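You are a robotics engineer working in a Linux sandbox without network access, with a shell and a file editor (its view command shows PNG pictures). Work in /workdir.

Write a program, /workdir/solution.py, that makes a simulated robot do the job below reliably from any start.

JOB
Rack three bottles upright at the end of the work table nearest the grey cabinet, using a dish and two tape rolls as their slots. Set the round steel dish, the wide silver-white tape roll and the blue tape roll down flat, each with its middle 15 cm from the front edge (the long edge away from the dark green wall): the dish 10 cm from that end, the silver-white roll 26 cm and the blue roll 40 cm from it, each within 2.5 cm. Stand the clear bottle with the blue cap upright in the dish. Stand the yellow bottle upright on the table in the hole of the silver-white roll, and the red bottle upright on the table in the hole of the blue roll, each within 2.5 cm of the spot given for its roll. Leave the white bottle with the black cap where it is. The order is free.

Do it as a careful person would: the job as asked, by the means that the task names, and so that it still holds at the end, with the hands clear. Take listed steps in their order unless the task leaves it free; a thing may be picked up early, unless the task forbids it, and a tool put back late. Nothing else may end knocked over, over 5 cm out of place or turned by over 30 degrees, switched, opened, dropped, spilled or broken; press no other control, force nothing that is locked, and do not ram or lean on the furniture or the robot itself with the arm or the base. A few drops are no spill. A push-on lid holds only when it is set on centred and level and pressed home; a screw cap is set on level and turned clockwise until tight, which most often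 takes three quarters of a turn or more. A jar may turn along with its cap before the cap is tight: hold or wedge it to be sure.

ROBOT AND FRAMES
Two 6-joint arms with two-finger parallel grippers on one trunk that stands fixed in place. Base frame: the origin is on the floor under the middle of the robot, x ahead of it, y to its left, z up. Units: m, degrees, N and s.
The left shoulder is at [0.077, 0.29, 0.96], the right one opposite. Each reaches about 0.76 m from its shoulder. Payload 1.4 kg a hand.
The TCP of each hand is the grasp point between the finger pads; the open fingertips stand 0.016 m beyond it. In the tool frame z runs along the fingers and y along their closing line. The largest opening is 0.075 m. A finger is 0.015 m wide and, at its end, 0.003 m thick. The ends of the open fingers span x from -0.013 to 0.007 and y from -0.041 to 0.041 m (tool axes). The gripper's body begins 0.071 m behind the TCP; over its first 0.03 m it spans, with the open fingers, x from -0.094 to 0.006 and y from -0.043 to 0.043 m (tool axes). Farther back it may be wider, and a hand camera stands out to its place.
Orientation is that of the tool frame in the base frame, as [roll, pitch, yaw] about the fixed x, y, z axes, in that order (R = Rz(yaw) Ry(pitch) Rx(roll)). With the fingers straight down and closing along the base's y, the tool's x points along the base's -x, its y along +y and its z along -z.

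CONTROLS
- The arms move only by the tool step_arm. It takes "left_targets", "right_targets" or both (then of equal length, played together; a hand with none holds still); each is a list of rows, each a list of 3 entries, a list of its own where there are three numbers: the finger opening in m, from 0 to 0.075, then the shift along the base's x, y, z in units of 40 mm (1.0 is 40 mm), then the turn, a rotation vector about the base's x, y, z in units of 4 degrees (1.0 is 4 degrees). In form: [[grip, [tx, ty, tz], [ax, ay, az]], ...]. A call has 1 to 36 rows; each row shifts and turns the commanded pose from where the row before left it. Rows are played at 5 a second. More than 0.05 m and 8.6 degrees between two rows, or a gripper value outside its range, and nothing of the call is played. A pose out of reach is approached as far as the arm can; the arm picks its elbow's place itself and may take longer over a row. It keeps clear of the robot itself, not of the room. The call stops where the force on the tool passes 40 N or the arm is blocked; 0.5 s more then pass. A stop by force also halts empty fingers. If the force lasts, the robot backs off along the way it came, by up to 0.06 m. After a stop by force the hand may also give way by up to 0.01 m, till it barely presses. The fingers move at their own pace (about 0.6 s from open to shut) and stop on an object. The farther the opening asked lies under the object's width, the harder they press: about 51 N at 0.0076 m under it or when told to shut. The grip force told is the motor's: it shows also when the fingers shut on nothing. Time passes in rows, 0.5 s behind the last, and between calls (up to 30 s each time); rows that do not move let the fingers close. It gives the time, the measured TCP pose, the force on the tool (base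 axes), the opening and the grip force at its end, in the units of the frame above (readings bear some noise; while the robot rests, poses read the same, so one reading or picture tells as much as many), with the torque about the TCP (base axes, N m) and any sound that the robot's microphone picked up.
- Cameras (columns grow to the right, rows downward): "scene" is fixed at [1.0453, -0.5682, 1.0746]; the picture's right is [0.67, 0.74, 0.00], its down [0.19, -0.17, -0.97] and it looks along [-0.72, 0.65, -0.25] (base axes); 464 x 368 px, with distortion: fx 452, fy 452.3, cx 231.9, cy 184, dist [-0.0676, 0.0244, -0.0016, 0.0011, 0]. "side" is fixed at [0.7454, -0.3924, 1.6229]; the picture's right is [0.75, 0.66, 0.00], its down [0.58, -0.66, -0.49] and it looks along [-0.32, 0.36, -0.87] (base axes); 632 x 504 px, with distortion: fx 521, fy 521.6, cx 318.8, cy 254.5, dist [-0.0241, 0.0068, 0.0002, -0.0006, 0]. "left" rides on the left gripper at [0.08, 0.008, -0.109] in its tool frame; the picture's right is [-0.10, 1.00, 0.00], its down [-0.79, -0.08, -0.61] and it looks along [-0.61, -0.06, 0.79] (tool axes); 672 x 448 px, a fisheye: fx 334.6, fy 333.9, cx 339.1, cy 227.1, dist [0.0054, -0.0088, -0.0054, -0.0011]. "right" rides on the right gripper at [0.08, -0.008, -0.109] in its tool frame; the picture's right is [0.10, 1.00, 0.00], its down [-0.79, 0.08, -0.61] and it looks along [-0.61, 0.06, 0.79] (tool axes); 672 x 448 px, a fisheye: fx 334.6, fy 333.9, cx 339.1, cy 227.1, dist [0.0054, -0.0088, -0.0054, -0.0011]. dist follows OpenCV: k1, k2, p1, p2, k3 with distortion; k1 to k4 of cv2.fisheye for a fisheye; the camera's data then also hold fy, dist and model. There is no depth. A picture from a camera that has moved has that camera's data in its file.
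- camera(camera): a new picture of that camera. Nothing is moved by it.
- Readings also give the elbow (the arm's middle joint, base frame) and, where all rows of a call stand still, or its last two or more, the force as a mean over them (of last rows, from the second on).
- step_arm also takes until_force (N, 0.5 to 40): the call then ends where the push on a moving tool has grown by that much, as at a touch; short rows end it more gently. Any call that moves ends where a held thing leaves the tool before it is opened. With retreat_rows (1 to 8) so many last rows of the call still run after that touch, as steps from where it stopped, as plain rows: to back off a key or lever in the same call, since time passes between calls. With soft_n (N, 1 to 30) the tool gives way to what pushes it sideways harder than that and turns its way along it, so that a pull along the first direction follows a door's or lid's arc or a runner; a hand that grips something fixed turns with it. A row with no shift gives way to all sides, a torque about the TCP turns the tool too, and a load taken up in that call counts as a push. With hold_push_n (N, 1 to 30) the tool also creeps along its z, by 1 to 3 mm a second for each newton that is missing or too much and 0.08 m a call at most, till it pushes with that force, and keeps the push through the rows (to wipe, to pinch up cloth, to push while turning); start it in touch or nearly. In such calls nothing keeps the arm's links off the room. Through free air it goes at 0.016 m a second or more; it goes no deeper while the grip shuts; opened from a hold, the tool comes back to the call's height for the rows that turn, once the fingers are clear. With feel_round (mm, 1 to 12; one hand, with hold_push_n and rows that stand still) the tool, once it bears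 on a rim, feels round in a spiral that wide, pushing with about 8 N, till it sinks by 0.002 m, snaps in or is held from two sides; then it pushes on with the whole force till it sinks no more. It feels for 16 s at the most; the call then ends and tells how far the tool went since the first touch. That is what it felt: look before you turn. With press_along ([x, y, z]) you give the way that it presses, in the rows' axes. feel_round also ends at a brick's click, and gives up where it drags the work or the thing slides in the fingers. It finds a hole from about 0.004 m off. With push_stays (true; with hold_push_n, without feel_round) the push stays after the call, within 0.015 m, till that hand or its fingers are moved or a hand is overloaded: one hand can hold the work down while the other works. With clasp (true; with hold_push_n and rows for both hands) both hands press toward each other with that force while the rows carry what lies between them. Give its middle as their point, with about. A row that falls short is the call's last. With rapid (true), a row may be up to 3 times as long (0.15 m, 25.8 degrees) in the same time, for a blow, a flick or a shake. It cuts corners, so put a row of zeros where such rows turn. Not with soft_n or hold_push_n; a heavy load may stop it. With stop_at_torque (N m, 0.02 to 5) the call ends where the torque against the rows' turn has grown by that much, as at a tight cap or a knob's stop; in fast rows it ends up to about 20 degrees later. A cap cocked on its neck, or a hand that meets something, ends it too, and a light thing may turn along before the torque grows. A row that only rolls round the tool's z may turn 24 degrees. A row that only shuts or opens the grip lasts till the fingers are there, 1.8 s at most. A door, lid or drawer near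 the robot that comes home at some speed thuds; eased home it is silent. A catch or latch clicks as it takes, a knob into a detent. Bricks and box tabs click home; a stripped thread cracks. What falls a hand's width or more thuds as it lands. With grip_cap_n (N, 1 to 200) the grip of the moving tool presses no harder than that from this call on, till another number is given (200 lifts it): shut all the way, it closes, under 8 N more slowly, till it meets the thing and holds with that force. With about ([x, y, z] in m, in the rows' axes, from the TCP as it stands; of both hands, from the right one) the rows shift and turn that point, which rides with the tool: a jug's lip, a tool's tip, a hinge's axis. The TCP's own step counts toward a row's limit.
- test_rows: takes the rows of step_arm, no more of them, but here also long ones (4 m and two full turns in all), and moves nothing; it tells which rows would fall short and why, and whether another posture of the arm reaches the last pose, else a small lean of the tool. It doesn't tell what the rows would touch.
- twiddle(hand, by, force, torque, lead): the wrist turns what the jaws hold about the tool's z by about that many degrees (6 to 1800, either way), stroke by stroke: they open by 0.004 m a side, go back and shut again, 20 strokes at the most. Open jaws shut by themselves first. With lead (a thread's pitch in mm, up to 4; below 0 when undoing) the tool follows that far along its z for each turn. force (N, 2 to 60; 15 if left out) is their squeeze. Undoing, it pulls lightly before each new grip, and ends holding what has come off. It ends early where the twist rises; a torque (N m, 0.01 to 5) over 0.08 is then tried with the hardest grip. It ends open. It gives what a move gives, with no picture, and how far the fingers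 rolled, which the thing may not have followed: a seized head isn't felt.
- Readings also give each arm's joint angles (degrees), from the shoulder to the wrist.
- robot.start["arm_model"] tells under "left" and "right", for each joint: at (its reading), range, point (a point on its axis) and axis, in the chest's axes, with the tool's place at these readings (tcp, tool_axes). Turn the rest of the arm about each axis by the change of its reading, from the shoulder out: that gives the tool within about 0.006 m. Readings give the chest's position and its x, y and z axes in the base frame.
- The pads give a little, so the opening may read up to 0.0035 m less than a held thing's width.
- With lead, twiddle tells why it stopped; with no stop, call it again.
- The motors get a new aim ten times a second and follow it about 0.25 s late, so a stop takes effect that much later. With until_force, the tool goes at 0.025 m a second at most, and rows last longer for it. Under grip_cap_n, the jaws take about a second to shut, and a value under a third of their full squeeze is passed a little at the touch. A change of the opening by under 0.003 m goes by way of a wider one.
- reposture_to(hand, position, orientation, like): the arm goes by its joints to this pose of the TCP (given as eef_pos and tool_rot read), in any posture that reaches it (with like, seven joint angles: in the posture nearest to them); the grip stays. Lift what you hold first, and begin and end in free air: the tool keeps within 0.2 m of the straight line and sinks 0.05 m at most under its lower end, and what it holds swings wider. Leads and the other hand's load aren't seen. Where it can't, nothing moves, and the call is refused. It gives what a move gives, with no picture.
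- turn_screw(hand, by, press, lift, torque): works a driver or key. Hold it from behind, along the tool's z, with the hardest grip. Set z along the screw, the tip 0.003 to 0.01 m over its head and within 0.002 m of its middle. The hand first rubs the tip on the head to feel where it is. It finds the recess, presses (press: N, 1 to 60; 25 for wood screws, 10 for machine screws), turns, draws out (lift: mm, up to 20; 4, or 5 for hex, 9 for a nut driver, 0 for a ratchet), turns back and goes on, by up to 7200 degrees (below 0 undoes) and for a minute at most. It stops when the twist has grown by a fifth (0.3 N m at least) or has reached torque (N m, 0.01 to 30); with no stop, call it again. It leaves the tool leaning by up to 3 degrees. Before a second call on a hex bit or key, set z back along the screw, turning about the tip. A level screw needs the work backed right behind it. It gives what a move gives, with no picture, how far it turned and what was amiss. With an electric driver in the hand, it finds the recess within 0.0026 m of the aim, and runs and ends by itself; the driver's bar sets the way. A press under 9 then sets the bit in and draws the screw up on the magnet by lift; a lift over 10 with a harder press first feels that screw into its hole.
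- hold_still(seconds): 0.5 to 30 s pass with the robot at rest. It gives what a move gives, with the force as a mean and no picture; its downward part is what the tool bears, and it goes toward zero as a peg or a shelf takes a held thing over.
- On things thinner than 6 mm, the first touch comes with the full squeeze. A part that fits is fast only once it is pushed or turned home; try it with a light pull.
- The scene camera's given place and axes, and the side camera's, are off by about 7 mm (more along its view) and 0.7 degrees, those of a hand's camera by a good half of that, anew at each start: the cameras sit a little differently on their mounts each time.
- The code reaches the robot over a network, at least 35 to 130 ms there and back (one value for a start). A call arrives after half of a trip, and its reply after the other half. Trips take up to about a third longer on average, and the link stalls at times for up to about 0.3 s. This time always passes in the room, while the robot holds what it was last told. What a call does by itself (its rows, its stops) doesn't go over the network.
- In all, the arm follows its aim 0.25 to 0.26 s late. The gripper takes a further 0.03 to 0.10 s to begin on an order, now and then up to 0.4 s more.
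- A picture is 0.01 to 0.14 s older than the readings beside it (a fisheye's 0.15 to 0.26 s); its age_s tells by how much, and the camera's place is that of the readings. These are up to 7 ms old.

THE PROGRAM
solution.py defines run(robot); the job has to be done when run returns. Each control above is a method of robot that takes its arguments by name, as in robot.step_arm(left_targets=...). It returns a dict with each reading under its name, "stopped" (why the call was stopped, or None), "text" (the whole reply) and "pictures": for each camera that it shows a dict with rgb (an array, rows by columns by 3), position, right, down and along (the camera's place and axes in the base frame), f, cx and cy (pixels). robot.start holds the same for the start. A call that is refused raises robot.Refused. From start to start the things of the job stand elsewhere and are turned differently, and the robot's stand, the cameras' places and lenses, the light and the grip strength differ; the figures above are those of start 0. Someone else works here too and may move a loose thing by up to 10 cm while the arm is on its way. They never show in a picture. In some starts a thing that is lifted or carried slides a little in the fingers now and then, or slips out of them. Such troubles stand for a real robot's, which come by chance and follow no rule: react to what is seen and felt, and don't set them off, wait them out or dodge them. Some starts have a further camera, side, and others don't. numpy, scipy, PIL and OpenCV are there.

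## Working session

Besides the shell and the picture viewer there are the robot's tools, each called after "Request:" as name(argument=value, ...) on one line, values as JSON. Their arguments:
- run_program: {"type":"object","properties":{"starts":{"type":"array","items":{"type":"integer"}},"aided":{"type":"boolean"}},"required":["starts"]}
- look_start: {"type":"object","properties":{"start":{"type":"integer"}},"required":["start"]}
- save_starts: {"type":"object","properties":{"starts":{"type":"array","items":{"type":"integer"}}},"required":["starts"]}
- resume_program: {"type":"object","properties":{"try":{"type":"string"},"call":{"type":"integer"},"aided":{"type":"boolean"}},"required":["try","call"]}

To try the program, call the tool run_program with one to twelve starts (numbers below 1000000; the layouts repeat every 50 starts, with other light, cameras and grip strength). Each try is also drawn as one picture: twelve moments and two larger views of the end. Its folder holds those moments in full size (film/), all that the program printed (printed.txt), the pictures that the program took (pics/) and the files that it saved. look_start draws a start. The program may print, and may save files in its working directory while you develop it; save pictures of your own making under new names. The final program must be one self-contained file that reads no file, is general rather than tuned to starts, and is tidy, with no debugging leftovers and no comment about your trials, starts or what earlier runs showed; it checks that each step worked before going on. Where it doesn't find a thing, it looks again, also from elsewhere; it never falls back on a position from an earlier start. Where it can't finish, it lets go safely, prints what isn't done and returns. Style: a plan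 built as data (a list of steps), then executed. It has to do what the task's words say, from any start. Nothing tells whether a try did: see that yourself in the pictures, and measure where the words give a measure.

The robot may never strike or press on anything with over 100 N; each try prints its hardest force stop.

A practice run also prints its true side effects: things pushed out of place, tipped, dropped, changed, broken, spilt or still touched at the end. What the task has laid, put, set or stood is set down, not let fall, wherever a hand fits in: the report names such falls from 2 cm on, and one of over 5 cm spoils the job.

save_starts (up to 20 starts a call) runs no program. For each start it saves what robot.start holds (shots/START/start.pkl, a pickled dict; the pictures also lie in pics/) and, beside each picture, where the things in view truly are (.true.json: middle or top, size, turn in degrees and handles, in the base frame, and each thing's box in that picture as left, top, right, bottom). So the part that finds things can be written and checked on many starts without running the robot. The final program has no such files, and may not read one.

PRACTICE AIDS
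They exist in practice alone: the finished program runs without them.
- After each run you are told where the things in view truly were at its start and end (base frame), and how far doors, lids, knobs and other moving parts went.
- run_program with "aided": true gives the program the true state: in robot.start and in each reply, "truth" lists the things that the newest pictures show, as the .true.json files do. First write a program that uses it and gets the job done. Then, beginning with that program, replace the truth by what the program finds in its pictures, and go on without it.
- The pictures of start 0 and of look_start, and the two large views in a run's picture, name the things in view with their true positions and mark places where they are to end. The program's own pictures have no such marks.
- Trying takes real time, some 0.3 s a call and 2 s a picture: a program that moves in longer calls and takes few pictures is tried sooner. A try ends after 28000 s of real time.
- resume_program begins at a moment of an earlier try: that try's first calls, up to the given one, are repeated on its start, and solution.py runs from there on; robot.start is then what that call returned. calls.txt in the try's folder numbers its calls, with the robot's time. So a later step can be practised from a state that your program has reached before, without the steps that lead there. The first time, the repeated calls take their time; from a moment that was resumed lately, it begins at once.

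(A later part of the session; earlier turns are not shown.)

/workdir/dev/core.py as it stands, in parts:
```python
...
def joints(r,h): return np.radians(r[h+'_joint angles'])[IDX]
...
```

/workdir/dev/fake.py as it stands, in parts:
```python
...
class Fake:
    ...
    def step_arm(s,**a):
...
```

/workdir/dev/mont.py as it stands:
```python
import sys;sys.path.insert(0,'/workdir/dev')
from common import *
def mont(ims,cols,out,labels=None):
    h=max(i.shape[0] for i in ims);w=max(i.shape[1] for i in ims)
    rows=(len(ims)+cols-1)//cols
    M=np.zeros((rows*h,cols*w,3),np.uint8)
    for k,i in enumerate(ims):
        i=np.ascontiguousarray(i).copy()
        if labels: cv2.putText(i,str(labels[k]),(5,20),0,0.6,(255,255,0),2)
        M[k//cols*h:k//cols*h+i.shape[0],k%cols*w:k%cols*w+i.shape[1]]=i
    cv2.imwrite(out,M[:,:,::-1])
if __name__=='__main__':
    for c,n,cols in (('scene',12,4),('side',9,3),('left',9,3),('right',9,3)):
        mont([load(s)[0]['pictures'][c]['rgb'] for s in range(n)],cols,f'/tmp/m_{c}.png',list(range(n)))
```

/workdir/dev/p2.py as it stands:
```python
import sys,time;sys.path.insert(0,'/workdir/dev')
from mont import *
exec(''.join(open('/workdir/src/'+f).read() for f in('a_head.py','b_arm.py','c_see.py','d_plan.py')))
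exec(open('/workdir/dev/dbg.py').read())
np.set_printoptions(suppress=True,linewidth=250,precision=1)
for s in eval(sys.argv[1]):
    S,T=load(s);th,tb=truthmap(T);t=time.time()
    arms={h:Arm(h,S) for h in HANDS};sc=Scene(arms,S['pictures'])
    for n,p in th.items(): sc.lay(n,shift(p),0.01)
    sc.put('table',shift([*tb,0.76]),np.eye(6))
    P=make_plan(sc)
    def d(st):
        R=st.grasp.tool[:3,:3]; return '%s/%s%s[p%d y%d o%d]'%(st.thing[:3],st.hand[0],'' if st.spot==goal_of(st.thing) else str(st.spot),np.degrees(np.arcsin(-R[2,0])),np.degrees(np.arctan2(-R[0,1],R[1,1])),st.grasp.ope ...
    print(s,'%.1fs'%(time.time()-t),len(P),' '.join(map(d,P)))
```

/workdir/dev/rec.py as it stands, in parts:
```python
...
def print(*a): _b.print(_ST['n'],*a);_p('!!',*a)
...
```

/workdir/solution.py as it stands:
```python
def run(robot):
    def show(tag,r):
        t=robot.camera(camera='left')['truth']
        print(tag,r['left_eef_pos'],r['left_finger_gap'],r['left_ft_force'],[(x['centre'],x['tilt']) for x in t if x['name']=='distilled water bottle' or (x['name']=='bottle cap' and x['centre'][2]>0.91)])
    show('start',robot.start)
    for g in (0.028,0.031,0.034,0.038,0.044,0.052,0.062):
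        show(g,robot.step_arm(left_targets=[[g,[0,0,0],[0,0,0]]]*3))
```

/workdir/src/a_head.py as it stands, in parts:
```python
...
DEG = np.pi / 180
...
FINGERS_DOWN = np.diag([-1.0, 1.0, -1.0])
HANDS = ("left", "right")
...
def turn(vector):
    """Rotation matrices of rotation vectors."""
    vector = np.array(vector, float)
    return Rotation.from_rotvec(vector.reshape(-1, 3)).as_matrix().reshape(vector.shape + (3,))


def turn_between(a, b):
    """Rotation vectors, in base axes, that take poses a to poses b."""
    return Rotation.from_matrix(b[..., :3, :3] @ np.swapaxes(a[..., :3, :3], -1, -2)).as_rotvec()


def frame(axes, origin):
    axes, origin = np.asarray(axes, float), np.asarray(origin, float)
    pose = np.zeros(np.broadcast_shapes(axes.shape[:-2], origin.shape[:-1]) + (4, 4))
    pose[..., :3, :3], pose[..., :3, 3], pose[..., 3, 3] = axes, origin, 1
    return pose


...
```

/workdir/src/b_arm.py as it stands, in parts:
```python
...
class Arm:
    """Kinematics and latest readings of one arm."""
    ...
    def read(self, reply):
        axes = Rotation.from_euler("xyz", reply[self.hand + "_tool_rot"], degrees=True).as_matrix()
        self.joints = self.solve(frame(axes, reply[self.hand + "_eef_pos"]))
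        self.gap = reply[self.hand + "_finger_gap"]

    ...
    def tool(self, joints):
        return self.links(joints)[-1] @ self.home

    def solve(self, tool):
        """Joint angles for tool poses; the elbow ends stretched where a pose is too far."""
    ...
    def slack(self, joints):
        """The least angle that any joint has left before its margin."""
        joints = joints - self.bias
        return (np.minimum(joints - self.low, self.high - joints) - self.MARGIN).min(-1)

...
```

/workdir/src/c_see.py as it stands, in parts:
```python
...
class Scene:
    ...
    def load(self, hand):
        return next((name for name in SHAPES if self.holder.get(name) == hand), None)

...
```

View /workdir/start0/pics/000_side.png

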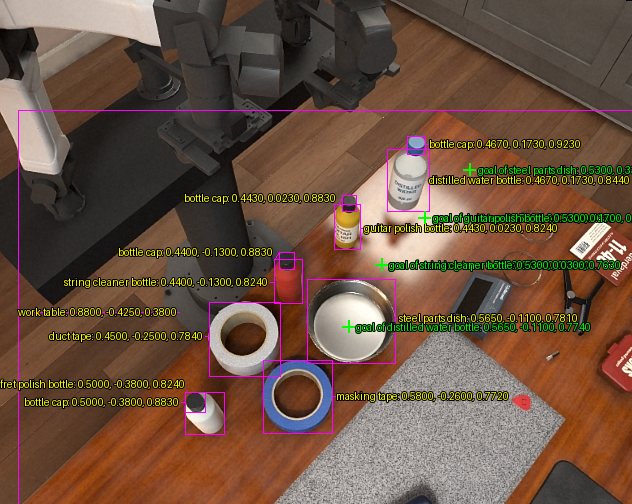

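```bash
cd /workdir && cut -c1-230 runs/005_start14/trace.txt | head -120
```

```text
    0 LOOK scene 2.8s blu 1.0/0.97 | yel 1.0/0.79 | red 0.9/0.70 | cle 1.0/0.90 | whi 1.0/0.71 | sil 0.8/0.96 | dis 1.0/0.90 | tab 0.00
    0 LOOK side 0.7s blu 1.0/0.87 | yel 0.7/0.78 | red 1.0/0.78 | cle 1.0/0.95 | whi 1.0/0.84 | sil 0.9/0.97 | dis 1.0/0.93 | tab 0.00
    0 LOOK left 0.9s blu 0.7/0.78 e=-1,2,1 | yel 0.9/0.87 e=0,1,0 | red 0.9/0.79 e=0,1,0 | cle 1.0/0.96 e=0,1,0 | whi 0.9/0.68 e=-1,3,0 | sil 1.0/0.96 e=0,2,0 | dis 0.6/0.72 e=-1,1,0 | tab 0.92
    0 LOOK right 1.1s blu 0.4/0.83 e=-1,3,1 | yel 0.6/0.81 e=0,1,0 | red 1.0/0.68 e=0,1,0 | whi 0.3/1.00 e=-1,3,0 | sil 1.0/0.96 e=0,3,0 | dis 1.0/0.79 e=-1,2,0 | tab 0.88
    1 t=  8.7 r n=12 d=[-46.5 -63.8  18.9] p=[ 231.9 -501.  1025.2] g=75.1/75.0 gf=0 F=[ 0.8  0.9 -1.7] 
    2 t= 11.2 l n= 9 d=[ -2.1 130.7   6.9] p=[ 297.   272.9 1028.3] g=75.1/75.0 gf=0 F=[ 3.3 -1.2  2.6] 
    3 LOOK scene 0.3s blu 1.0/0.97 e=-1,3,1 | yel 1.0/0.78 e=0,2,0 | red 0.9/0.70 e=0,2,0 | cle 1.0/0.88 e=0,2,0 | whi 1.0/0.71 e=-1,3,0 | sil 0.8/0.98 e=-1,3,0 | dis 1.0/0.89 e=-1,2,0 | tab 0.94
    4 LOOK side 0.3s blu 1.0/0.87 e=-1,3,1 | yel 0.7/0.71 e=0,2,0 | red 1.0/0.81 e=0,2,0 | cle 1.0/0.92 e=0,2,0 | whi 1.0/0.82 e=-1,3,0 | sil 0.9/0.96 e=-1,3,0 | dis 1.0/0.94 e=-1,3,0 | tab 0.98
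    5 LOOK left 0.4s blu 0.8/0.77 e=-1,3,1 | yel 0.9/0.80 e=0,2,0 | red 0.8/0.72 e=0,2,0 | cle 0.8/0.99 e=0,2,0 | whi 0.6/0.70 e=-1,3,0 | sil 0.8/0.98 e=-1,3,0 | dis 1.0/0.78 e=-1,2,0 | tab 0.92
STEP silver roll left (0.15, 0.26) p40 y-30 o55
    6 t= 16.8 l n=16 d=[ -23.4 -349.3  -36.3] p=[270.5 -71.5 993.6] g=55.1/55.0 gf=0 F=[-1.9  5.7 -2.4] 
    7 LOOK left 0.3s blu 0.9/0.85 e=-1,3,1 | yel 0.5/0.75 e=0,3,0 | red 0.8/0.79 e=0,3,0 | whi 0.6/0.71 e=-1,3,0 | sil 1.0/0.98 e=0,3,0 | dis 0.8/0.87 e=-1,3,0 | tab 0.82
    8 t= 20.4 l n=12 d=[ 149.4  -92.2 -151. ] p=[ 420.7 -168.3  851.9] g=55.1/55.0 gf=0 F=[-0.6  0.3  2.1] 
    9 LOOK left 0.2s blu 0.8/0.97 e=-1,2,1 | whi 0.4/0.48 e=-1,3,0 | sil 0.9/0.99 e=0,2,0 | dis 0.7/0.92 e=-1,3,0 | tab 0.93
   10 t= 24.1 l n= 9 d=[  0.5   3.7 -52.9] p=[ 422.7 -164.8  797.7] g=55.1/55.0 gf=0 F=[-4.   5.   1.2] 
   11 LOOK left 0.2s blu 0.2/0.95 e=-1,2,1 | sil 0.8/0.99 e=0,2,0 | dis 0.7/0.87 e=-1,3,0 | tab 0.86
   12 t= 26.1 l n= 5 d=[-1.7 -0.3 -4.5] p=[ 422.2 -165.   795.4] g=55.1/55.0 gf=0 F=[-0.4  0.2  2.1] 
   13 t= 27.7 l n= 4 d=[0. 0. 0.] p=[ 421.3 -165.6  793.8] g=21.2/0.0 gf=57 F=[-1.6  2.   2.4] 
   14 t= 29.7 l n= 7 d=[-0.1  0.1 30. ] p=[ 418.8 -160.4  797.7] g=21.2/0.0 gf=57 F=[-0.2 -0.4 -4.1] 
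   15 t= 31.8 l n= 7 d=[ 2.4 -5.1 26.1] p=[ 415.5 -156.3  814.1] g=21.2/0.0 gf=57 F=[ 3.  -4.4 -4.5] 
   16 LOOK left 0.4s blu 0.3/1.00 e=-2,2,1 | red 0.2/0.94 e=0,2,0 | whi 0.2/0.57 e=-1,3,0 | sil* 0.7/0.98 e=0,2,1 tilt 3/3 | dis 0.7/0.85 e=-1,3,0 | tab 0.90
   17 t= 36.0 l n=36 d=[ 79.7 418.9  48.5] p=[521.3 -83.  957.2] g=21.2/0.0 gf=58 F=[-3.2  2.9 -1.2] [left hand out of reach, approached as far as the arm can: row 14 (row 14: the arm can't take that pose from this posture; short 
   18 t= 37.6 l n= 5 d=[  0.2  -0.  -39.8] p=[516.9 -78.6 902.8] g=21.2/0.0 gf=57 F=[-3.1  2.6 -3.8] 
   19 LOOK left 0.6s whi 1.0/0.71 e=0,2,0 | sil* 0.7/0.97 e=-2,4,-4 tilt 4/2 | dis 0.4/0.77 e=-1,3,0 | tab 0.00
   20 t= 45.6 l n=33 d=[-12.6 341.6  -2.9] p=[502.2 257.4 899.5] g=21.2/0.0 gf=57 F=[ 5.9 -0.8 -2.2] 
   21 t= 47.2 l n= 5 d=[ 2.3  4.8 -0. ] p=[504.7 262.1 900.2] g=21.2/0.0 gf=57 F=[ 2.6 -1.  -2. ] 
   22 t= 51.8 l n=12 d=[  1.5  -0.  -86.2] p=[506.4 262.5 822.3] g=21.2/0.0 gf=57 F=[-0.4  0.   0.6] 
   23 LOOK left 0.8s cle 0.2/0.33 e=7,-32,-2 tilt 0/24 | sil* 0.7/0.98 e=0,3,-1 tilt 5/4 | dis 0.4/0.74 e=-1,4,0 | tab 0.98
   24 t= 54.6 l n= 6 d=[-13.8   0.1   1.1] p=[489.6 263.9 815.3] g=21.2/0.0 gf=57 F=[-1.4 -0.1 -3.7] 
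   25 t= 57.0 l n= 7 d=[  3.   -1.6 -31.1] p=[496.1 263.  793.4] g=21.2/0.0 gf=56 F=[0.4 0.5 0.3] 
   26 t= 58.7 l n= 5 d=[-3.5 -0.7 -9.2] p=[495.7 261.9 788. ] g=21.2/0.0 gf=57 F=[-2.2  0.6  2.8] 
   27 t= 60.3 l n= 4 d=[0. 0. 0.] p=[497.8 261.3 789.1] g=55.3/55.2 gf=0 F=[-2.2  0.6  1.6] 
   28 LOOK left 0.6s blu 0.1/0.15 e=-2,3,1 | cle 0.2/0.50 e=7,-32,-2 tilt 0/24 | sil 0.8/0.95 e=0,1,0 | dis 0.6/0.45 e=-1,3,0 | tab 1.00
   29 t= 63.7 l n=10 d=[ 0.6 -0.1 65.8] p=[499.3 260.9 848.1] g=55.3/55.2 gf=0 F=[ 0.2  0.  -3.4] 
   30 LOOK left 0.6s blu 0.1/0.46 e=-2,2,1 | cle 0.3/0.22 e=7,-33,-2 tilt 0/24 | sil 0.9/0.99 e=0,1,0 | dis 0.6/0.73 e=-1,1,0 | tab 0.98
STEP yellow bottle left (0.15, 0.26) p10 y-75 o75
   31 t= 69.2 l n=20 d=[-148.9 -170.5  149.5] p=[ 352.1   88.3 1006. ] g=75.1/75.0 gf=0 F=[-4.6  3.6 -2.8] 
   32 LOOK left 0.6s blu 0.6/0.83 e=0,1,1 | yel 0.9/0.83 e=0,2,0 | red 0.8/0.73 e=0,1,0 | cle 0.2/0.00 e=7,-33,-2 tilt 0/24 | whi 0.5/0.96 e=0,0,0 | sil 0.1/1.00 e=0,2,0 | dis 0.9/0.73 e=1,1,0 | tab 0.83
   33 t= 72.1 l n= 7 d=[  4.9 -22.6 -75.3] p=[359.5  64.8 934.7] g=75.1/75.0 gf=0 F=[0.1 0.8 2.1] 
   34 LOOK left 0.3s blu 0.5/0.85 e=0,1,1 | yel 0.9/0.82 e=0,2,0 | red 0.7/0.75 e=0,1,0 | cle 0.1/0.00 e=8,-33,-2 tilt 0/24 | whi 0.2/0.91 e=0,0,0 | dis 0.8/0.79 e=1,1,0 | tab 0.90
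   35 t= 76.9 l n=11 d=[ -3.    0.6 -81.2] p=[356.9  65.5 855.2] g=75.1/75.0 gf=0 F=[0.1 0.3 2. ] 
   36 LOOK left 0.7s yel 0.9/0.79 e=0,2,0 | cle 0.3/0.00 e=7,-33,-2 tilt 0/24 | dis 0.5/0.81 e=1,1,0 | tab 0.92
   37 t= 79.3 l n= 5 d=[-1.  -0.7 -6.7] p=[356.9  64.6 847.9] g=75.1/75.0 gf=0 F=[ 0.4 -0.1  1.7] 
   38 t= 81.0 l n= 4 d=[0. 0. 0.] p=[355.4  65.4 846. ] g=41.9/0.0 gf=57 F=[-0.8  1.4  1.3] 
   39 t= 83.0 l n= 7 d=[ 0.  -0.1 30. ] p=[351.2  68.5 861.5] g=41.9/0.0 gf=57 F=[ 0.9 -0.1 -3.4] 
   40 LOOK left 0.8s yel* 0.5/0.81 e=0,1,0 tilt 2/2 | cle 0.3/0.11 e=8,-33,-2 tilt 0/24 | dis 0.5/0.92 e=1,1,0 | tab 0.00
   41 t= 89.5 l n=23 d=[127.  152.7  62.6] p=[478.6 217.6 926.3] g=41.9/0.0 gf=57 F=[ 7.5 -1.6  0.1] 
   42 LOOK left 0.9s blu 0.8/0.85 e=0,0,1 | yel* 0.5/0.79 e=-1,2,1 tilt 0/0 | red 0.5/0.80 e=0,1,0 | cle MISSING | whi 0.3/0.84 e=0,0,0 | sil 0.8/0.95 e=-1,2,0 | dis 1.0/0.81 e=1,1,0 | tab 1.00
   43 t= 92.2 l n= 5 d=[-0.9  6.  -0.1] p=[477.7 222.8 924.7] g=41.9/0.0 gf=57 F=[ 6.8 -1.9 -0.5] 
   44 t= 96.1 l n=10 d=[ -0.5   0.7 -68.5] p=[478.5 223.5 868.5] g=41.9/0.0 gf=57 F=[ 0.5 -0.2  0.7] 
   45 t= 97.9 l n= 6 d=[ -1.3  -0.  -12.3] p=[477.2 223.2 856.1] g=41.9/0.0 gf=57 F=[ 0.7 -0.2  0.2] 
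   46 LOOK left 0.9s blu 0.6/0.88 e=0,0,1 | yel* 0.4/0.85 e=-1,2,2 tilt 1/1 | red 0.2/0.57 e=0,0,0 | cle MISSING | sil 0.7/0.96 e=0,1,0 | dis 1.0/0.80 e=1,0,0 | tab 0.98
   47 t=100.9 l n= 6 d=[  1.3  -0.7 -18.4] p=[477.8 223.5 844.7] g=41.9/0.0 gf=57 F=[-4.2  0.5  2.6] 
   48 t=102.5 l n= 5 d=[ 0.6 -1.4 -6.7] p=[477.9 223.5 844.5] g=41.9/0.0 gf=57 F=[-6.4  1.   5.2] 
   49 t=104.2 l n= 5 d=[ 0.5 -1.4 -6.5] p=[477.9 223.1 844.4] g=41.9/0.0 gf=57 F=[-6.6  1.6  8. ] 
   50 t=105.8 l n= 4 d=[0. 0. 0.] p=[482.9 221.9 827. ] g=75.1/75.0 gf=0 F=[-1.1  0.3  2.2] 
   51 LOOK left 0.5s blu 0.5/0.92 e=0,0,1 | yel 0.6/0.73 e=-2,1,0 | cle MISSING | sil 0.7/0.95 e=0,1,0 | dis 0.9/0.86 e=1,0,0 | tab 1.00
   52 t=110.0 l n=15 d=[  0.7  -0.2 121.1] p=[480.8 222.  935.8] g=75.1/75.0 gf=0 F=[-2.4  0.5 -2.3] 
   53 LOOK left 0.7s blu 0.8/0.82 e=0,0,1 | yel 0.9/0.84 e=-1,1,0 | red 0.5/0.80 e=0,0,0 | cle MISSING | whi 0.3/0.88 e=0,-1,0 | sil 0.9/0.96 e=-1,1,0 | dis 1.0/0.87 e=1,0,0 | tab 1.00
STEP dish left (0.15, 0.1) p9 y0 o36
   54 t=113.8 l n=11 d=[  -7.4 -127.8   60.4] p=[ 474.2   95.  1003.5] g=36.0/36.0 gf=0 F=[ 4.7 -0.8  2.3] 
   55 LOOK left 0.8s blu 0.9/0.87 e=0,0,1 | yel 0.9/0.86 e=-1,1,0 | cle MISSING | whi 1.0/0.80 e=0,-1,0 | sil 0.9/0.96 e=-1,1,0 | dis 1.0/0.77 e=0,0,0 | tab 1.00
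   56 t=117.7 l n=11 d=[  37.1  -79.9 -166.3] p=[512.7  12.7 845.1] g=36.0/36.0 gf=0 F=[-1.5  0.9  1.5] 
   57 LOOK left 0.5s blu 0.8/0.91 e=0,0,1 | cle MISSING | whi 0.4/0.90 e=0,-2,0 | sil 0.2/0.96 e=-1,1,0 | dis 0.9/0.81 e=0,0,0 | tab 0.00
   58 t=121.1 l n= 8 d=[ -0.8   1.3 -41.6] p=[513.3  13.2 805.4] g=36.0/36.0 gf=0 F=[-0.2  0.4  1.9] 
   59 LOOK left 0.4s blu 0.7/0.90 e=0,0,1 | cle MISSING | whi 0.2/0.88 e=0,-2,0 | dis 0.9/0.76 e=1,0,0 | tab 0.00
   60 t=123.3 l n= 5 d=[-1.3  0.8 -7.7] p=[512.2  14.3 796.9] g=36.0/36.0 gf=0 F=[-0.8  0.4  1.8] 
   61 t=125.0 l n= 4 d=[0. 0. 0.] p=[511.8  15.6 795.4] g=4.3/0.0 gf=57 F=[-2.   1.2  1.5] 
   62 t=127.0 l n= 7 d=[ 0.  -0.1 30. ] p=[503.3  22.7 799.1] g=4.3/0.0 gf=57 F=[ 0.9 -0.4 -4. ] 
   63 t=129.0 l n= 7 d=[ 8.5 -7.2 26.3] p=[508.9  20.4 817. ] g=4.3/0.0 gf=57 F=[ 5.  -2.1 -4.5] 
   64 LOOK left 0.4s blu 0.5/0.87 e=0,0,1 | cle MISSING | whi 0.2/0.93 e=0,-2,0 | sil 0.2/0.94 e=0,1,0 | dis* 0.7/0.86 e=1,2,0 tilt 3/1 | tab 0.00
   65 t=137.3 l n=34 d=[-87.  381.4   7.4] p=[419.1 389.7 844.8] g=4.3/0.0 gf=57 F=[-1.1 -0.6 -0.5] 
   66 LOOK left 0.8s cle MISSING | sil 0.3/0.91 e=4,1,0 | dis* 0.7/0.83 e=0,3,-1 tilt 3/5 | tab 0.53
   67 t=140.1 l n= 6 d=[-0.2 14.5  0.9] p=[417.2 403.3 842. ] g=4.3/0.0 gf=57 F=[-5.1 -3.1 -2.5] 
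   68 t=142.8 l n= 8 d=[  0.4   0.7 -37.1] p=[419.3 405.2 809.2] g=4.3/0.0 gf=57 F=[ 0.2 -0.4 -0.4] 
   69 LOOK left 0.4s cle MISSING | sil 0.2/0.97 e=3,1,0 | dis* 0.7/0.80 e=-1,1,-1 tilt 0/2 | tab 0.91
   70 t=145.3 l n= 6 d=[ -1.2  -0.6 -20.9] p=[420.  404.6 792.7] g=4.3/0.0 gf=57 F=[-0.3  1.2  2.6] 
   71 t=147.2 l n= 4 d=[0. 0. 0.] p=[429.2 406.  795.3] g=38.3/38.3 gf=0 F=[0.5 0.9 1.4] 
   72 LOOK left 0.8s cle MISSING | sil 0.1/0.90 e=3,1,0 | dis 0.9/0.77 e=0,3,0 | tab 0.98
   73 t=150.6 l n= 9 d=[ 0.5  0.1 56.7] p=[427.6 404.1 843.9] g=38.3/38.3 gf=0 F=[ 0.1  0.2 -3. ] 
   74 LOOK left 0.5s cle MISSING | sil 0.1/1.00 e=1,2,0 | dis 0.9/0.81 e=0,2,0 | tab 1.00
STEP blue roll right (0.15, 0.4) p19 y0 o52
   75 t=155.3 l n=17 d=[-200.8   95.5  183.9] p=[ 231.2  497.2 1032.8] g=38.3/38.3 gf=0 F=[-0.8 -1.3 -3.9] 
   76 t=159.0 r n=15 d=[213.  238.1 -30.5] p=[ 439.7 -267.5  999.6] g=52.0/52.0 gf=0 F=[-5.4 -1.1 -2.3] 
   77 LOOK right 1.1s blu 1.0/0.98 e=0,2,1 | red 0.4/0.81 e=0,1,0 | cle MISSING | whi 0.9/0.86 e=0,3,0 | sil 0.4/0.97 e=1,1,0 | tab 0.94
   78 t=163.1 r n=11 d=[  84.9   11.8 -177. ] p=[ 531.3 -256.6  828.7] g=52.0/52.0 gf=0 F=[-0.9 -0.6  1.5] 
   79 LOOK right 0.4s blu 1.0/0.98 e=0,2,1 | cle MISSING | whi 0.4/0.68 e=0,2,0 | tab 0.50
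   80 t=165.3 r n= 5 d=[-6.9  2.1  0.1] p=[ 527.7 -253.8  826.4] g=52.0/52.0 gf=0 F=[ 2.  -0.3  0.5] 
   81 t=168.2 r n= 8 d=[ -3.4  -1.2 -41.5] p=[ 522.5 -253.7  787.5] g=52.0/52.0 gf=0 F=[ 0.1 -0.5  2.2] 
   82 LOOK right 0.4s blu 0.9/0.94 e=0,2,1 | cle MISSING | whi 0.4/0.83 e=0,2,0 | tab 0.64
   83 t=170.3 r n= 5 d=[ 1.5 -0.8 -8.5] p=[ 522.5 -254.5  778.3] g=52.0/52.0 gf=0 F=[-1.5 -0.3  1.8] 
   84 t=172.1 r n= 4 d=[0. 0. 0.] p=[ 522.6 -254.6  777.2] g=18.5/0.0 gf=57 F=[-1.6 -0.2  1.6] 
   85 t=174.2 r n= 7 d=[ 0.2  0.  29.9] p=[ 514.7 -255.5  788.3] g=18.5/0.0 gf=57 F=[-0.6 -0.3 -3.7] 
   86 t=176.0 r n= 6 d=[ 8.1  0.9 18.8] p=[ 522.8 -254.9  807.8] g=18.5/0.0 gf=57 F=[ 0.  -0.3 -3.6] 
   87 LOOK right 0.7s blu* 0.7/0.97 e=0,3,0 tilt 1/0 | cle MISSING | whi 0.4/0.71 e=0,2,0 | tab 0.65
   88 t=182.5 r n=24 d=[-46.3 282.4   0.3] p=[482.2  27.9 825.3] g=18.5/0.0 gf=57 F=[1.3 0.6 0.9] 
   89 LOOK right 1.0s blu* 0.7/0.97 e=0,2,1 tilt 1/1 | yel 0.3/0.01 e=24,0,5 tilt 0/43 | red 0.2/0.65 e=0,1,0 | cle MISSING | sil 0.4/0.85 e=1,3,0 | tab 0.73
   90 t=186.1 r n= 7 d=[ -4.5   2.1 -33. ] p=[479.4  29.5 793.5] g=18.5/0.0 gf=57 F=[1.  0.1 1.1] 
   91 LOOK right 0.7s blu* 0.7/0.96 e=-1,2,0 tilt 1/1 | yel 0.2/0.00 e=24,0,5 tilt 0/43 | red 0.2/1.00 e=0,1,0 | cle MISSING | sil 0.4/0.88 e=0,3,0 | tab 0.62
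   92 t=188.9 r n= 6 d=[ -2.1   0.8 -18. ] p=[476.9  30.5 780.9] g=18.5/0.0 gf=57 F=[-3.5 -3.3  2.8] 
   93 t=190.9 r n= 4 d=[0. 0. 0.] p=[477.1  30.2 781.3] g=52.6/52.5 gf=0 F=[1.6 1.1 0.4] 
   94 LOOK right 0.4s blu 0.8/0.97 e=0,2,1 | yel 0.2/0.00 e=24,0,5 tilt 0/43 | red 0.2/0.94 e=0,2,0 | cle MISSING | sil 0.5/0.91 e=0,3,0 | tab 0.47
   95 t=194.1 r n=10 d=[-0.  -0.  62.3] p=[475.1  29.2 821.1] g=52.6/52.5 gf=0 F=[ 1.8  1.2 -2. ] 
   96 t=195.9 r n= 6 d=[ 1.9  0.4 22. ] p=[477.1  30.5 844.2] g=52.6/52.5 gf=0 F=[-2.5 -2.6 -1.8] 
   97 LOOK right 1.1s blu 1.0/0.98 e=0,3,1 | yel MISSING | red 0.2/0.62 e=1,2,0 | cle MISSING | sil 0.9/0.70 e=0,3,0 | tab 0.92
STEP clear bottle left (0.15, 0.1) p19 y-30 o66
   98 t=203.9 r n=30 d=[-239.7 -531.7  186.1] p=[ 237.4 -497.8 1038.5] g=52.6/52.5 gf=0 F=[-1.7  3.8 -3.6] 
   99 t=207.8 l n=16 d=[ 128.5 -316.4  -39.3] p=[354.8 185.8 995.9] g=66.4/66.0 gf=0 F=[-4.5  1.5 -2.7] 
  100 LOOK left 0.9s blu 1.0/0.99 e=0,2,1 | yel MISSING | red 1.0/0.81 e=0,1,0 | cle MISSING | whi 1.0/0.80 e=0,2,0 | sil 1.0/0.72 e=0,2,0 | dis 0.5/0.94 e=-1,3,0 | tab 0.88
!! Planning again: the clear bottle is not seen where it was expected
  101 t=211.3 l n= 9 d=[-60.7  89.5  32.2] p=[ 296.4  272.2 1026.1] g=75.1/75.0 gf=0 F=[ 1.8 -0.6 -0.4] 
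  102 LOOK scene 1.0s blu 1.0/0.91 e=0,2,1 | yel MISSING | red 1.0/0.68 e=0,1,0 | cle MISSING | whi 1.0/0.92 e=0,1,0 | sil 0.9/0.82 e=0,2,0 | dis 0.9/0.56 e=-1,3,0 | tab 0.80
  103 LOOK side 1.0s blu 1.0/0.88 e=-1,2,1 | yel MISSING | red 1.0/0.82 e=0,1,0 | cle 1.0/0.63 e=-1,4,-2 tilt 0/24 | whi 1.0/0.81 e=-1,2,0 | sil 0.9/0.82 e=0,2,0 | dis 0.9/0.65 e=-1,3,0 | tab 0.94
  104 LOOK left 1.3s blu 0.9/0.89 e=-1,1,1 | yel MISSING | red 1.0/0.80 e=0,1,0 | cle MISSING | whi 0.9/0.74 e=-1,1,0 | sil 1.0/0.66 e=0,2,0 | dis 0.9/0.94 e=-1,2,0 | tab 0.92
  105 t=218.1 l n=12 d=[-71.  227.2   2.3] p=[ 223.7  498.6 1030.1] g=75.1/75.0 gf=0 F=[-2.1 -2.6 -2.4] 
  106 t=221.8 r n=15 d=[ 63.7 318.5  -9. ] p=[ 298.1 -180.8 1031.6] g=75.1/75.0 gf=0 F=[-3.4 -2.2 -3.3] 
  107 LOOK scene 0.9s blu 1.0/0.90 e=0,1,1 | yel MISSING | red 1.0/0.73 e=0,1,0 | cle MISSING | whi 1.0/0.91 e=-1,1,0 | sil 0.9/0.80 e=0,2,0 | dis 0.9/0.54 e=-1,2,0 | tab 0.80
  108 LOOK side 0.8s blu 1.0/0.89 e=-1,2,1 | yel MISSING | red 1.0/0.84 e=0,1,0 | cle 1.0/0.64 e=-1,3,-2 tilt 0/24 | whi 1.0/0.80 e=-1,2,0 | sil 0.9/0.83 e=0,2,0 | dis 0.9/0.66 e=-1,2,0 | tab 0.98
  109 LOOK right 1.3s blu 0.9/0.87 e=-1,2,1 | yel MISSING | red 0.9/0.81 e=0,1,0 | cle MISSING | whi 0.9/0.88 e=-1,2,0 | sil 1.0/0.58 e=0,1,0 | dis 0.9/0.42 e=-1,3,0 | tab 0.90
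  110 t=228.9 r n=15 d=[ -62.1 -319.3   -3.2] p=[ 237.6 -497.2 1026.3] g=75.1/75.0 gf=0 F=[-1.6  3.4 -2.9] 
```

```bash
cd /workdir && export OMP_NUM_THREADS=1 OPENBLAS_NUM_THREADS=1; python3 dev/p2.py "range(36)" | cut -c1-260
```

```text
0 0.5s 7 dis/l[p18 y15 o36] cle/l[p19 y-14 o66] sil/r(0.09, 0.3)[p29 y59 o55] sil/l[p10 y-15 o55] yel/l[p10 y-30 o75] blu/r[p19 y0 o52] red/l[p29 y-45 o75]
1 0.4s 6 dis/l[p9 y29 o36] blu/r[p19 y0 o52] cle/l[p19 y-30 o66] red/l[p19 y-59 o75] sil/r[p40 y15 o55] yel/l[p10 y-15 o75]
2 0.2s 6 dis/l[p36 y-45 o36] blu/r[p19 y0 o52] cle/l[p19 y-30 o66] red/l[p10 y-59 o75] sil/l[p30 y-75 o55] yel/l[p10 y15 o75]
3 0.1s 6 dis/l[p9 y-15 o36] blu/r[p10 y0 o52] cle/l[p10 y-30 o66] red/r[p10 y29 o75] sil/r[p29 y15 o55] yel/l[p10 y-59 o75]
4 0.1s 6 sil/r[p40 y-15 o55] yel/l[p10 y-30 o75] dis/l[p9 y15 o36] blu/r[p10 y0 o52] cle/l[p19 y-14 o66] red/r[p19 y29 o75]
5 0.1s 6 dis/l[p9 y15 o36] blu/r[p19 y0 o52] cle/l[p19 y-30 o66] red/r[p19 y59 o75] sil/r[p40 y15 o55] yel/l[p10 y0 o75]
6 0.1s 6 sil/l[p29 y-59 o55] yel/l[p10 y-30 o75] dis/l[p9 y0 o36] blu/r[p19 y14 o52] cle/l[p19 y-14 o66] red/l[p10 y-45 o75]
7 0.2s 6 dis/l[p9 y15 o36] cle/l[p19 y-14 o66] sil/l[p40 y-59 o55] yel/l[p10 y-30 o75] blu/r[p29 y15 o52] red/l[p29 y-45 o75]
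8 0.1s 6 dis/l[p9 y-15 o36] cle/l[p10 y-30 o66] sil/l[p29 y-59 o55] yel/l[p10 y-15 o75] blu/r[p10 y0 o52] red/l[p10 y-59 o75]
9 0.4s 6 dis/l[p9 y15 o36] cle/l[p19 y-30 o66] sil/r[p40 y15 o55] yel/l[p10 y-45 o75] blu/r[p10 y0 o52] red/l[p19 y-45 o75]
10 0.1s 6 dis/l[p36 y-45 o36] cle/l[p19 y-30 o66] sil/r[p40 y-15 o55] yel/l[p10 y-45 o75] blu/r[p10 y15 o52] red/l[p19 y-59 o75]
11 0.1s 6 sil/l[p40 y-45 o55] yel/l[p20 y-75 o75] dis/l[p0 y-135 o36] cle/l[p19 y-30 o66] blu/r[p19 y14 o52] red/l[p10 y-45 o75]
12 0.1s 6 dis/l[p18 y-15 o36] cle/l[p19 y-14 o66] sil/r[p40 y15 o55] yel/l[p10 y-75 o75] blu/r[p10 y0 o52] red/l[p19 y-45 o75]
13 0.1s 6 dis/l[p27 y-15 o36] cle/l[p19 y-30 o66] sil/r[p29 y-30 o55] yel/l[p20 y-75 o75] blu/r[p10 y0 o52] red/r[p19 y14 o75]
14 0.1s 6 sil/l[p29 y-30 o55] yel/l[p10 y-75 o75] dis/l[p9 y0 o36] blu/r[p19 y0 o52] cle/l[p19 y-30 o66] red/l[p10 y-45 o75]
15 0.1s 6 dis/l[p9 y15 o36] cle/l[p19 y-30 o66] sil/r[p40 y29 o55] yel/l[p10 y-45 o75] blu/r[p10 y0 o52] red/l[p19 y-59 o75]
16 0.5s 7 sil/r(0.09, 0.34)[p19 y-30 o55] sil/l[p10 y-75 o55] yel/l[p10 y-90 o75] dis/l[p9 y15 o36] blu/r[p19 y0 o52] cle/l[p19 y-14 o66] red/l[p19 y-45 o75]
17 0.9s 7 sil/r(0.13, 0.38)[p29 y-30 o55] sil/l[p19 y-30 o55] yel/l[p19 y-45 o75] dis/l[p9 y-120 o36] cle/l[p19 y-30 o66] blu/r[p19 y14 o52] red/l[p29 y-45 o75]
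18 0.1s 6 dis/l[p27 y-15 o36] cle/l[p19 y-14 o66] sil/l[p40 y-59 o55] yel/l[p10 y-59 o75] blu/r[p29 y15 o52] red/l[p29 y-45 o75]
19 0.1s 6 dis/l[p36 y-45 o36] cle/l[p19 y-14 o66] sil/l[p40 y-75 o55] yel/l[p10 y-45 o75] blu/r[p10 y0 o52] red/r[p19 y29 o75]
20 0.2s 6 dis/l[p9 y15 o36] blu/r[p19 y0 o52] cle/l[p19 y-14 o66] red/l[p19 y-45 o75] sil/l[p30 y-75 o55] yel/l[p10 y-15 o75]
21 0.1s 6 dis/l[p0 y0 o36] cle/l[p19 y-30 o66] sil/l[p40 y-59 o55] yel/l[p10 y-75 o75] blu/r[p19 y0 o52] red/l[p10 y-45 o75]
22 0.5s 7 dis/l[p36 y-45 o36] cle/l[p19 y-30 o66] sil/r(0.17, 0.38)[p29 y-15 o55] sil/l[p19 y-30 o55] yel/l[p10 y-45 o75] blu/r[p19 y0 o52] red/l[p29 y-45 o75]
23 0.1s 6 dis/l[p18 y-15 o36] cle/l[p19 y-14 o66] sil/r[p40 y15 o55] yel/l[p10 y-59 o75] blu/r[p10 y0 o52] red/r[p19 y29 o75]
24 0.1s 6 dis/l[p36 y-45 o36] cle/l[p19 y-30 o66] sil/r[p40 y15 o55] yel/l[p19 y-59 o75] blu/r[p10 y0 o52] red/l[p19 y-45 o75]
25 0.1s 6 dis/l[p36 y-45 o36] cle/l[p10 y-30 o66] sil/r[p19 y14 o55] yel/l[p10 y-45 o75] blu/r[p10 y0 o52] red/r[p10 y29 o75]
26 0.1s 6 dis/l[p9 y-15 o36] cle/l[p10 y-30 o66] sil/l[p29 y-59 o55] blu/r[p19 y0 o52] red/l[p10 y-75 o75] yel/l[p10 y-45 o75]
27 0.3s 7 sil/r(0.17, 0.34)[p40 y15 o55] sil/l[p10 y15 o55] yel/l[p10 y-30 o75] dis/l[p27 y0 o36] blu/r[p19 y0 o52] cle/l[p19 y-14 o66] red/l[p19 y-45 o75]
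28 0.6s 6 dis/l[p18 y-15 o36] cle/l[p19 y-30 o66] sil/r[p40 y-15 o55] yel/l[p10 y-15 o75] blu/r[p10 y15 o52] red/r[p19 y29 o75]
29 0.1s 6 sil/r[p40 y-15 o55] yel/l[p19 y-45 o75] dis/l[p9 y29 o36] blu/r[p10 y-15 o52] cle/l[p19 y-30 o66] red/r[p29 y15 o75]
30 0.1s 6 dis/l[p9 y-120 o36] cle/l[p10 y-30 o66] sil/r[p29 y-30 o55] blu/r[p10 y0 o52] yel/l[p10 y-45 o75] red/r[p10 y29 o75]
31 0.1s 6 dis/l[p27 y-59 o36] cle/l[p10 y-30 o66] sil/r[p29 y15 o55] blu/r[p10 y0 o52] red/l[p10 y-59 o75] yel/l[p10 y-45 o75]
32 0.1s 6 dis/l[p9 y-15 o36] blu/r[p10 y0 o52] cle/l[p10 y-30 o66] sil/r[p29 y15 o55] red/l[p10 y-59 o75] yel/l[p10 y-59 o75]
33 0.1s 6 dis/l[p27 y-30 o36] blu/r[p19 y0 o52] cle/l[p19 y-30 o66] red/l[p19 y-59 o75] sil/r[p40 y15 o55] yel/l[p10 y-45 o75]
34 0.1s 6 dis/l[p18 y-15 o36] cle/l[p19 y-14 o66] blu/r[p10 y15 o52] red/r[p19 y29 o75] sil/r[p40 y15 o55] yel/l[p10 y-45 o75]
35 0.1s 6 dis/l[p0 y29 o36] cle/l[p19 y-14 o66] sil/l[p30 y-75 o55] yel/l[p10 y-30 o75] blu/r[p19 y0 o52] red/l[p10 y-45 o75]
```

```bash
cd /workdir && head -c 1500 runs/005_start14/calls.txt; echo; grep -h "!!" runs/00[45]*/trace.txt | sort | uniq -c; grep -H "STOP" runs/00[45]*/trace.txt | cut -c1-250; cat dev/dbg.py
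```

```text
1 8.7 s step_arm
2 11.2 s step_arm
3 11.5 s camera
4 11.9 s camera
5 12.4 s camera
6 16.8 s step_arm
7 16.9 s camera
8 20.4 s step_arm
9 20.5 s camera
10 24.1 s step_arm
11 24.2 s camera
12 26.1 s step_arm
13 27.7 s step_arm
14 29.7 s step_arm
15 31.8 s step_arm
16 31.9 s camera
17 36.0 s step_arm
18 37.6 s step_arm
19 37.7 s camera
20 45.6 s step_arm
21 47.2 s step_arm
22 51.8 s step_arm
23 51.9 s camera
24 54.6 s step_arm
25 57.0 s step_arm
26 58.7 s step_arm
27 60.3 s step_arm
28 60.4 s camera
29 63.7 s step_arm
30 63.9 s camera
31 69.2 s step_arm
32 69.3 s camera
33 72.1 s step_arm
34 72.2 s camera
35 76.9 s step_arm
36 77.0 s camera
37 79.3 s step_arm
38 81.0 s step_arm
39 83.0 s step_arm
40 83.2 s camera
41 89.5 s step_arm
42 89.6 s camera
43 92.2 s step_arm
44 96.1 s step_arm
45 97.9 s step_arm
46 98.0 s camera
47 100.9 s step_arm
48 102.5 s step_arm
49 104.2 s step_arm
50 105.8 s step_arm
51 105.9 s camera
52 110.0 s step_arm
53 110.2 s camera
54 113.8 s step_arm
55 113.9 s camera
56 117.7 s step_arm
57 117.8 s camera
58 121.1 s step_arm
59 121.3 s camera
60 123.3 s step_arm
61 125.0 s step_arm
62 127.0 s step_arm
63 129.0 s step_arm
64 129.2 s camera
65 137.3 s step_arm
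66 137.4 s camera
67 140.1 s step_arm
68 142.8 s step_arm
69 142.9 s camera
70 145.3 s step_arm
71 147.2 s step_arm
72 147.3 s camera
73 150.6 s step_arm
74 150.7 s camera
75 155.3 s step_arm
76 159.0 s step_arm
77 159.1 s camera
78 163.1 s step_arm
79 163.2 s camera
80 165.3 s step_arm
81 168.2 s ste
     11 !! All three bottles are racked.
      1 !! Not done: clear bottle, yellow bottle
      1 !! Planning again: the blue roll does not sit well in the fingers
      2 !! Planning again: the clear bottle is not seen where it was expected
      1 !! Planning again: the left arm stopped: stopped in row 9 (left hand): the held thing left the tool; the commanded pose is now the measured one
      2 !! Planning again: the silver roll is not seen where it was expected
runs/005_start12/trace.txt:   17 t= 32.6 l n=32 d=[-88.7 365.3  10.7] p=[551.3  51.  905.4] g=0.0/0.0 gf=44 F=[-6.1  2.4 -0.6] STOP stopped in row 9 (left hand): the held thing left the tool; the commanded pose is now the measured one[stopped in row 
NAMES={'steel parts dish':'dish','duct tape':'silver roll','masking tape':'blue roll','distilled water bottle':'clear bottle','guitar polish bottle':'yellow bottle','string cleaner bottle':'red bottle','fret polish bottle':'white bottle'}
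def truthmap(T):
    th={NAMES[t['name']]:np.array([*t['centre'][:2],t['foot_top_z'][0]]) for t in T if t['name'] in NAMES}
    c=[t for t in T if t['name']=='work table'][0]['centre']
    return th,np.array((c[0]-0.5,c[1]+0.855))
def overlay(sc,c,pic,label=''):
    v=View(c,pic);sc.cover_robot(v);im=np.array(pic['rgb']).copy()
    cv2.drawContours(im,cv2.findContours(v.covered,cv2.RETR_LIST,cv2.CHAIN_APPROX_NONE)[0],-1,(255,0,255),1)
    for n in sc.known()+['table']*('table' in sc.pose):
        P,D=sc.drawing(v,n,None)[:2];at,nn=v.strokes(P,D);ok=v.open_at(at)
        if not ok.any(): continue
        d,w=v.snap(at[ok],nn[ok],1)
        for (a,b),x,y in zip(at[ok],d,w): cv2.circle(im,(int(round(a)),int(round(b))),1,(0,255,0) if abs(x)<1.5 and y>.3 else (0,140,255),-1)
        cv2.putText(im,'%s %.2f'%(n[:3],sc.sightings[n].match),tuple(np.median(at[ok],0).astype(int).tolist()),0,0.4,(255,255,0),1)
    cv2.putText(im,label,(5,15),0,0.5,(255,255,0),1)
    return im
```

```bash
cd /workdir && python3 - <<'E'
import pickle,numpy as np
S=pickle.load(open('shots/0/start.pkl','rb'))
print(S.keys())
for k,v in S['arm_model']['left'].items(): print(k,v)
print(S['text'][:1500])
E
```

```text
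dict_keys(['stopped', 'text', 'clock', 'left_eef_pos', 'left_tool_rot', 'left_ft_force', 'left_wrist_torque', 'left_finger_gap', 'left_gripper_force', 'left_joint angles', 'left_elbow', 'right_eef_pos', 'right_tool_rot', 'right_ft_force', 'right_wrist_torque', 'right_finger_gap', 'right_gripper_force', 'right_joint angles', 'right_elbow', 'chest position', 'chest axes', 'pictures', 'arm_model'])
at [29.49, 12.71, 0.0, 91.38, 75.68, 89.6, 29.29]
range [[-148.0, 173.0], [-88.0, 118.0], [0.0, 0.0], [2.0, 175.0], [-88.0, 88.0], [2.0, 178.0], [-118.0, 118.0]]
point [[0.06, 0.3, -0.0409], [0.0774, 0.2901, 0.0], [0.0774, 0.2901, 0.0], [0.128, 0.2615, 0.2575], [0.3475, 0.1374, 0.2561], [0.3822, 0.1178, 0.1822], [0.3478, 0.137, 0.1468]]
axis [[0.0, 0.0, -1.0], [0.4923, 0.8704, 0.0], [0.0, 0.0, 0.0], [0.4923, 0.8704, 0.0], [0.4923, 0.8704, 0.0], [0.8704, -0.4923, 0.0039], [0.0, 0.008, 1.0]]
slides [False, False, False, False, False, False, False]
tcp [0.3038, 0.1361, 0.0158]
tool_axes [[-1.0, 0.0034, 0.0], [0.0034, 1.0, -0.008], [0.0, -0.008, -1.0]]
clock: 0.0
left_eef_pos: [0.3037, 0.1361, 0.976]
left_tool_rot: [-179.5, 0.0, 179.8]
left_ft_force: [-0.8, -0.6, 0.7]
left_wrist_torque: [-0.02, 0.0, -0.05]
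left_finger_gap: 0.0751
left_gripper_force: 0.0
left_joint angles: [29.5, 12.7, 0.0, 91.4, 75.7, 89.6, 29.3]
left_elbow: [0.1281, 0.2622, 1.2179]
right_eef_pos: [0.2514, -0.1047, 1.021]
right_tool_rot: [179.2, 0.2, 180.0]
right_ft_force: [-0.4, 1.1, -0.2]
right_wrist_torque: [0.0, 0.02, -0.01]
right_finger_gap: 0.0751
right_gripper_force: 0.0
right_joint angles: [39.5, 7.4, 0.0, 87.4, 84.6, 89.5, 39.5]
right_elbow: [0.1019, -0.266, 1.2221]
chest position: [-0.0001, -0.0, 0.9601]
chest axes: [[1.0, -0.0002, 0.0], [0.0002, 1.0, 0.0], [0.0, 0.0, 1.0]]
```

```bash
cd /workdir && cat src/a_head.py src/b_arm.py > solution.py && cat >> solution.py <<'E'
import pickle
def run(robot):
    rng=np.random.default_rng(1);log=[]
    arms={h:Arm(h,robot.start) for h in HANDS}
    for h,sg in (("right",-1),("left",1)):
        a=arms[h];aim=a.tool(a.joints)
        goal=frame(FINGERS_DOWN,(0.35,sg*0.3,1.03))
        for k in range(70):
            if k:
                while True:
                    if k%5==0:
                        g=frame(turn(rng.uniform(-60,60)*DEG*Z)@turn(-rng.uniform(0,40)*DEG*Y)@FINGERS_DOWN,(rng.uniform(0.3,0.58),sg*rng.uniform(0.05,0.42),rng.uniform(0.99,1.03)))
                    else:
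                        s=rng.choice([0.003,0.008,0.02])
                        g=frame(turn(rng.normal(size=3)*s*3)@goal[:3,:3],goal[:3,3]+rng.normal(size=3)*s)
                    if a.slack(a.solve(g))>0 and g[2,3]>0.985 and g[0,3]>0.28: break
                goal=g
            n=int(max(norm(goal[:3,3]-aim[:3,3])/0.015,norm(turn_between(aim,goal))/(4*DEG)))+3
            n=min(n,34)
            q=np.linspace(a.solve(aim),a.solve(goal),n+1);T=a.tool(q);T[:,2,3]=np.maximum(T[:,2,3],min(aim[2,3],goal[2,3]))
            rows=[[0.075,(d/0.04).tolist(),(w/4/DEG).tolist()] for d,w in zip(np.diff(T[:,:3,3],axis=0),turn_between(T[:-1],T[1:]))]+[[0.075,[0,0,0],[0,0,0]]]*2
            q0=a.joints.copy();aim0=aim
            r=robot.step_arm(**{h+"_targets":rows});a.read(r)
            aim=T[-1]
            short=[x for x in r if 'out of reach' in x]
            log.append(dict(h=h,q0=q0,c0=a.solve(aim0),c=a.solve(aim),q=a.joints.copy(),raw=r[h+'_joint angles'],short=short,stopped=r['stopped'],F=r[h+'_ft_force'],p=a.tool(a.joints)[:3,3],pc=aim[:3,3]))
            if short or r['stopped']:
                print(k,r['text'][:400]);aim=goal=a.tool(a.joints)
    pickle.dump(log,open('ident.pkl','wb'))
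E
```

```text
(no output)
```

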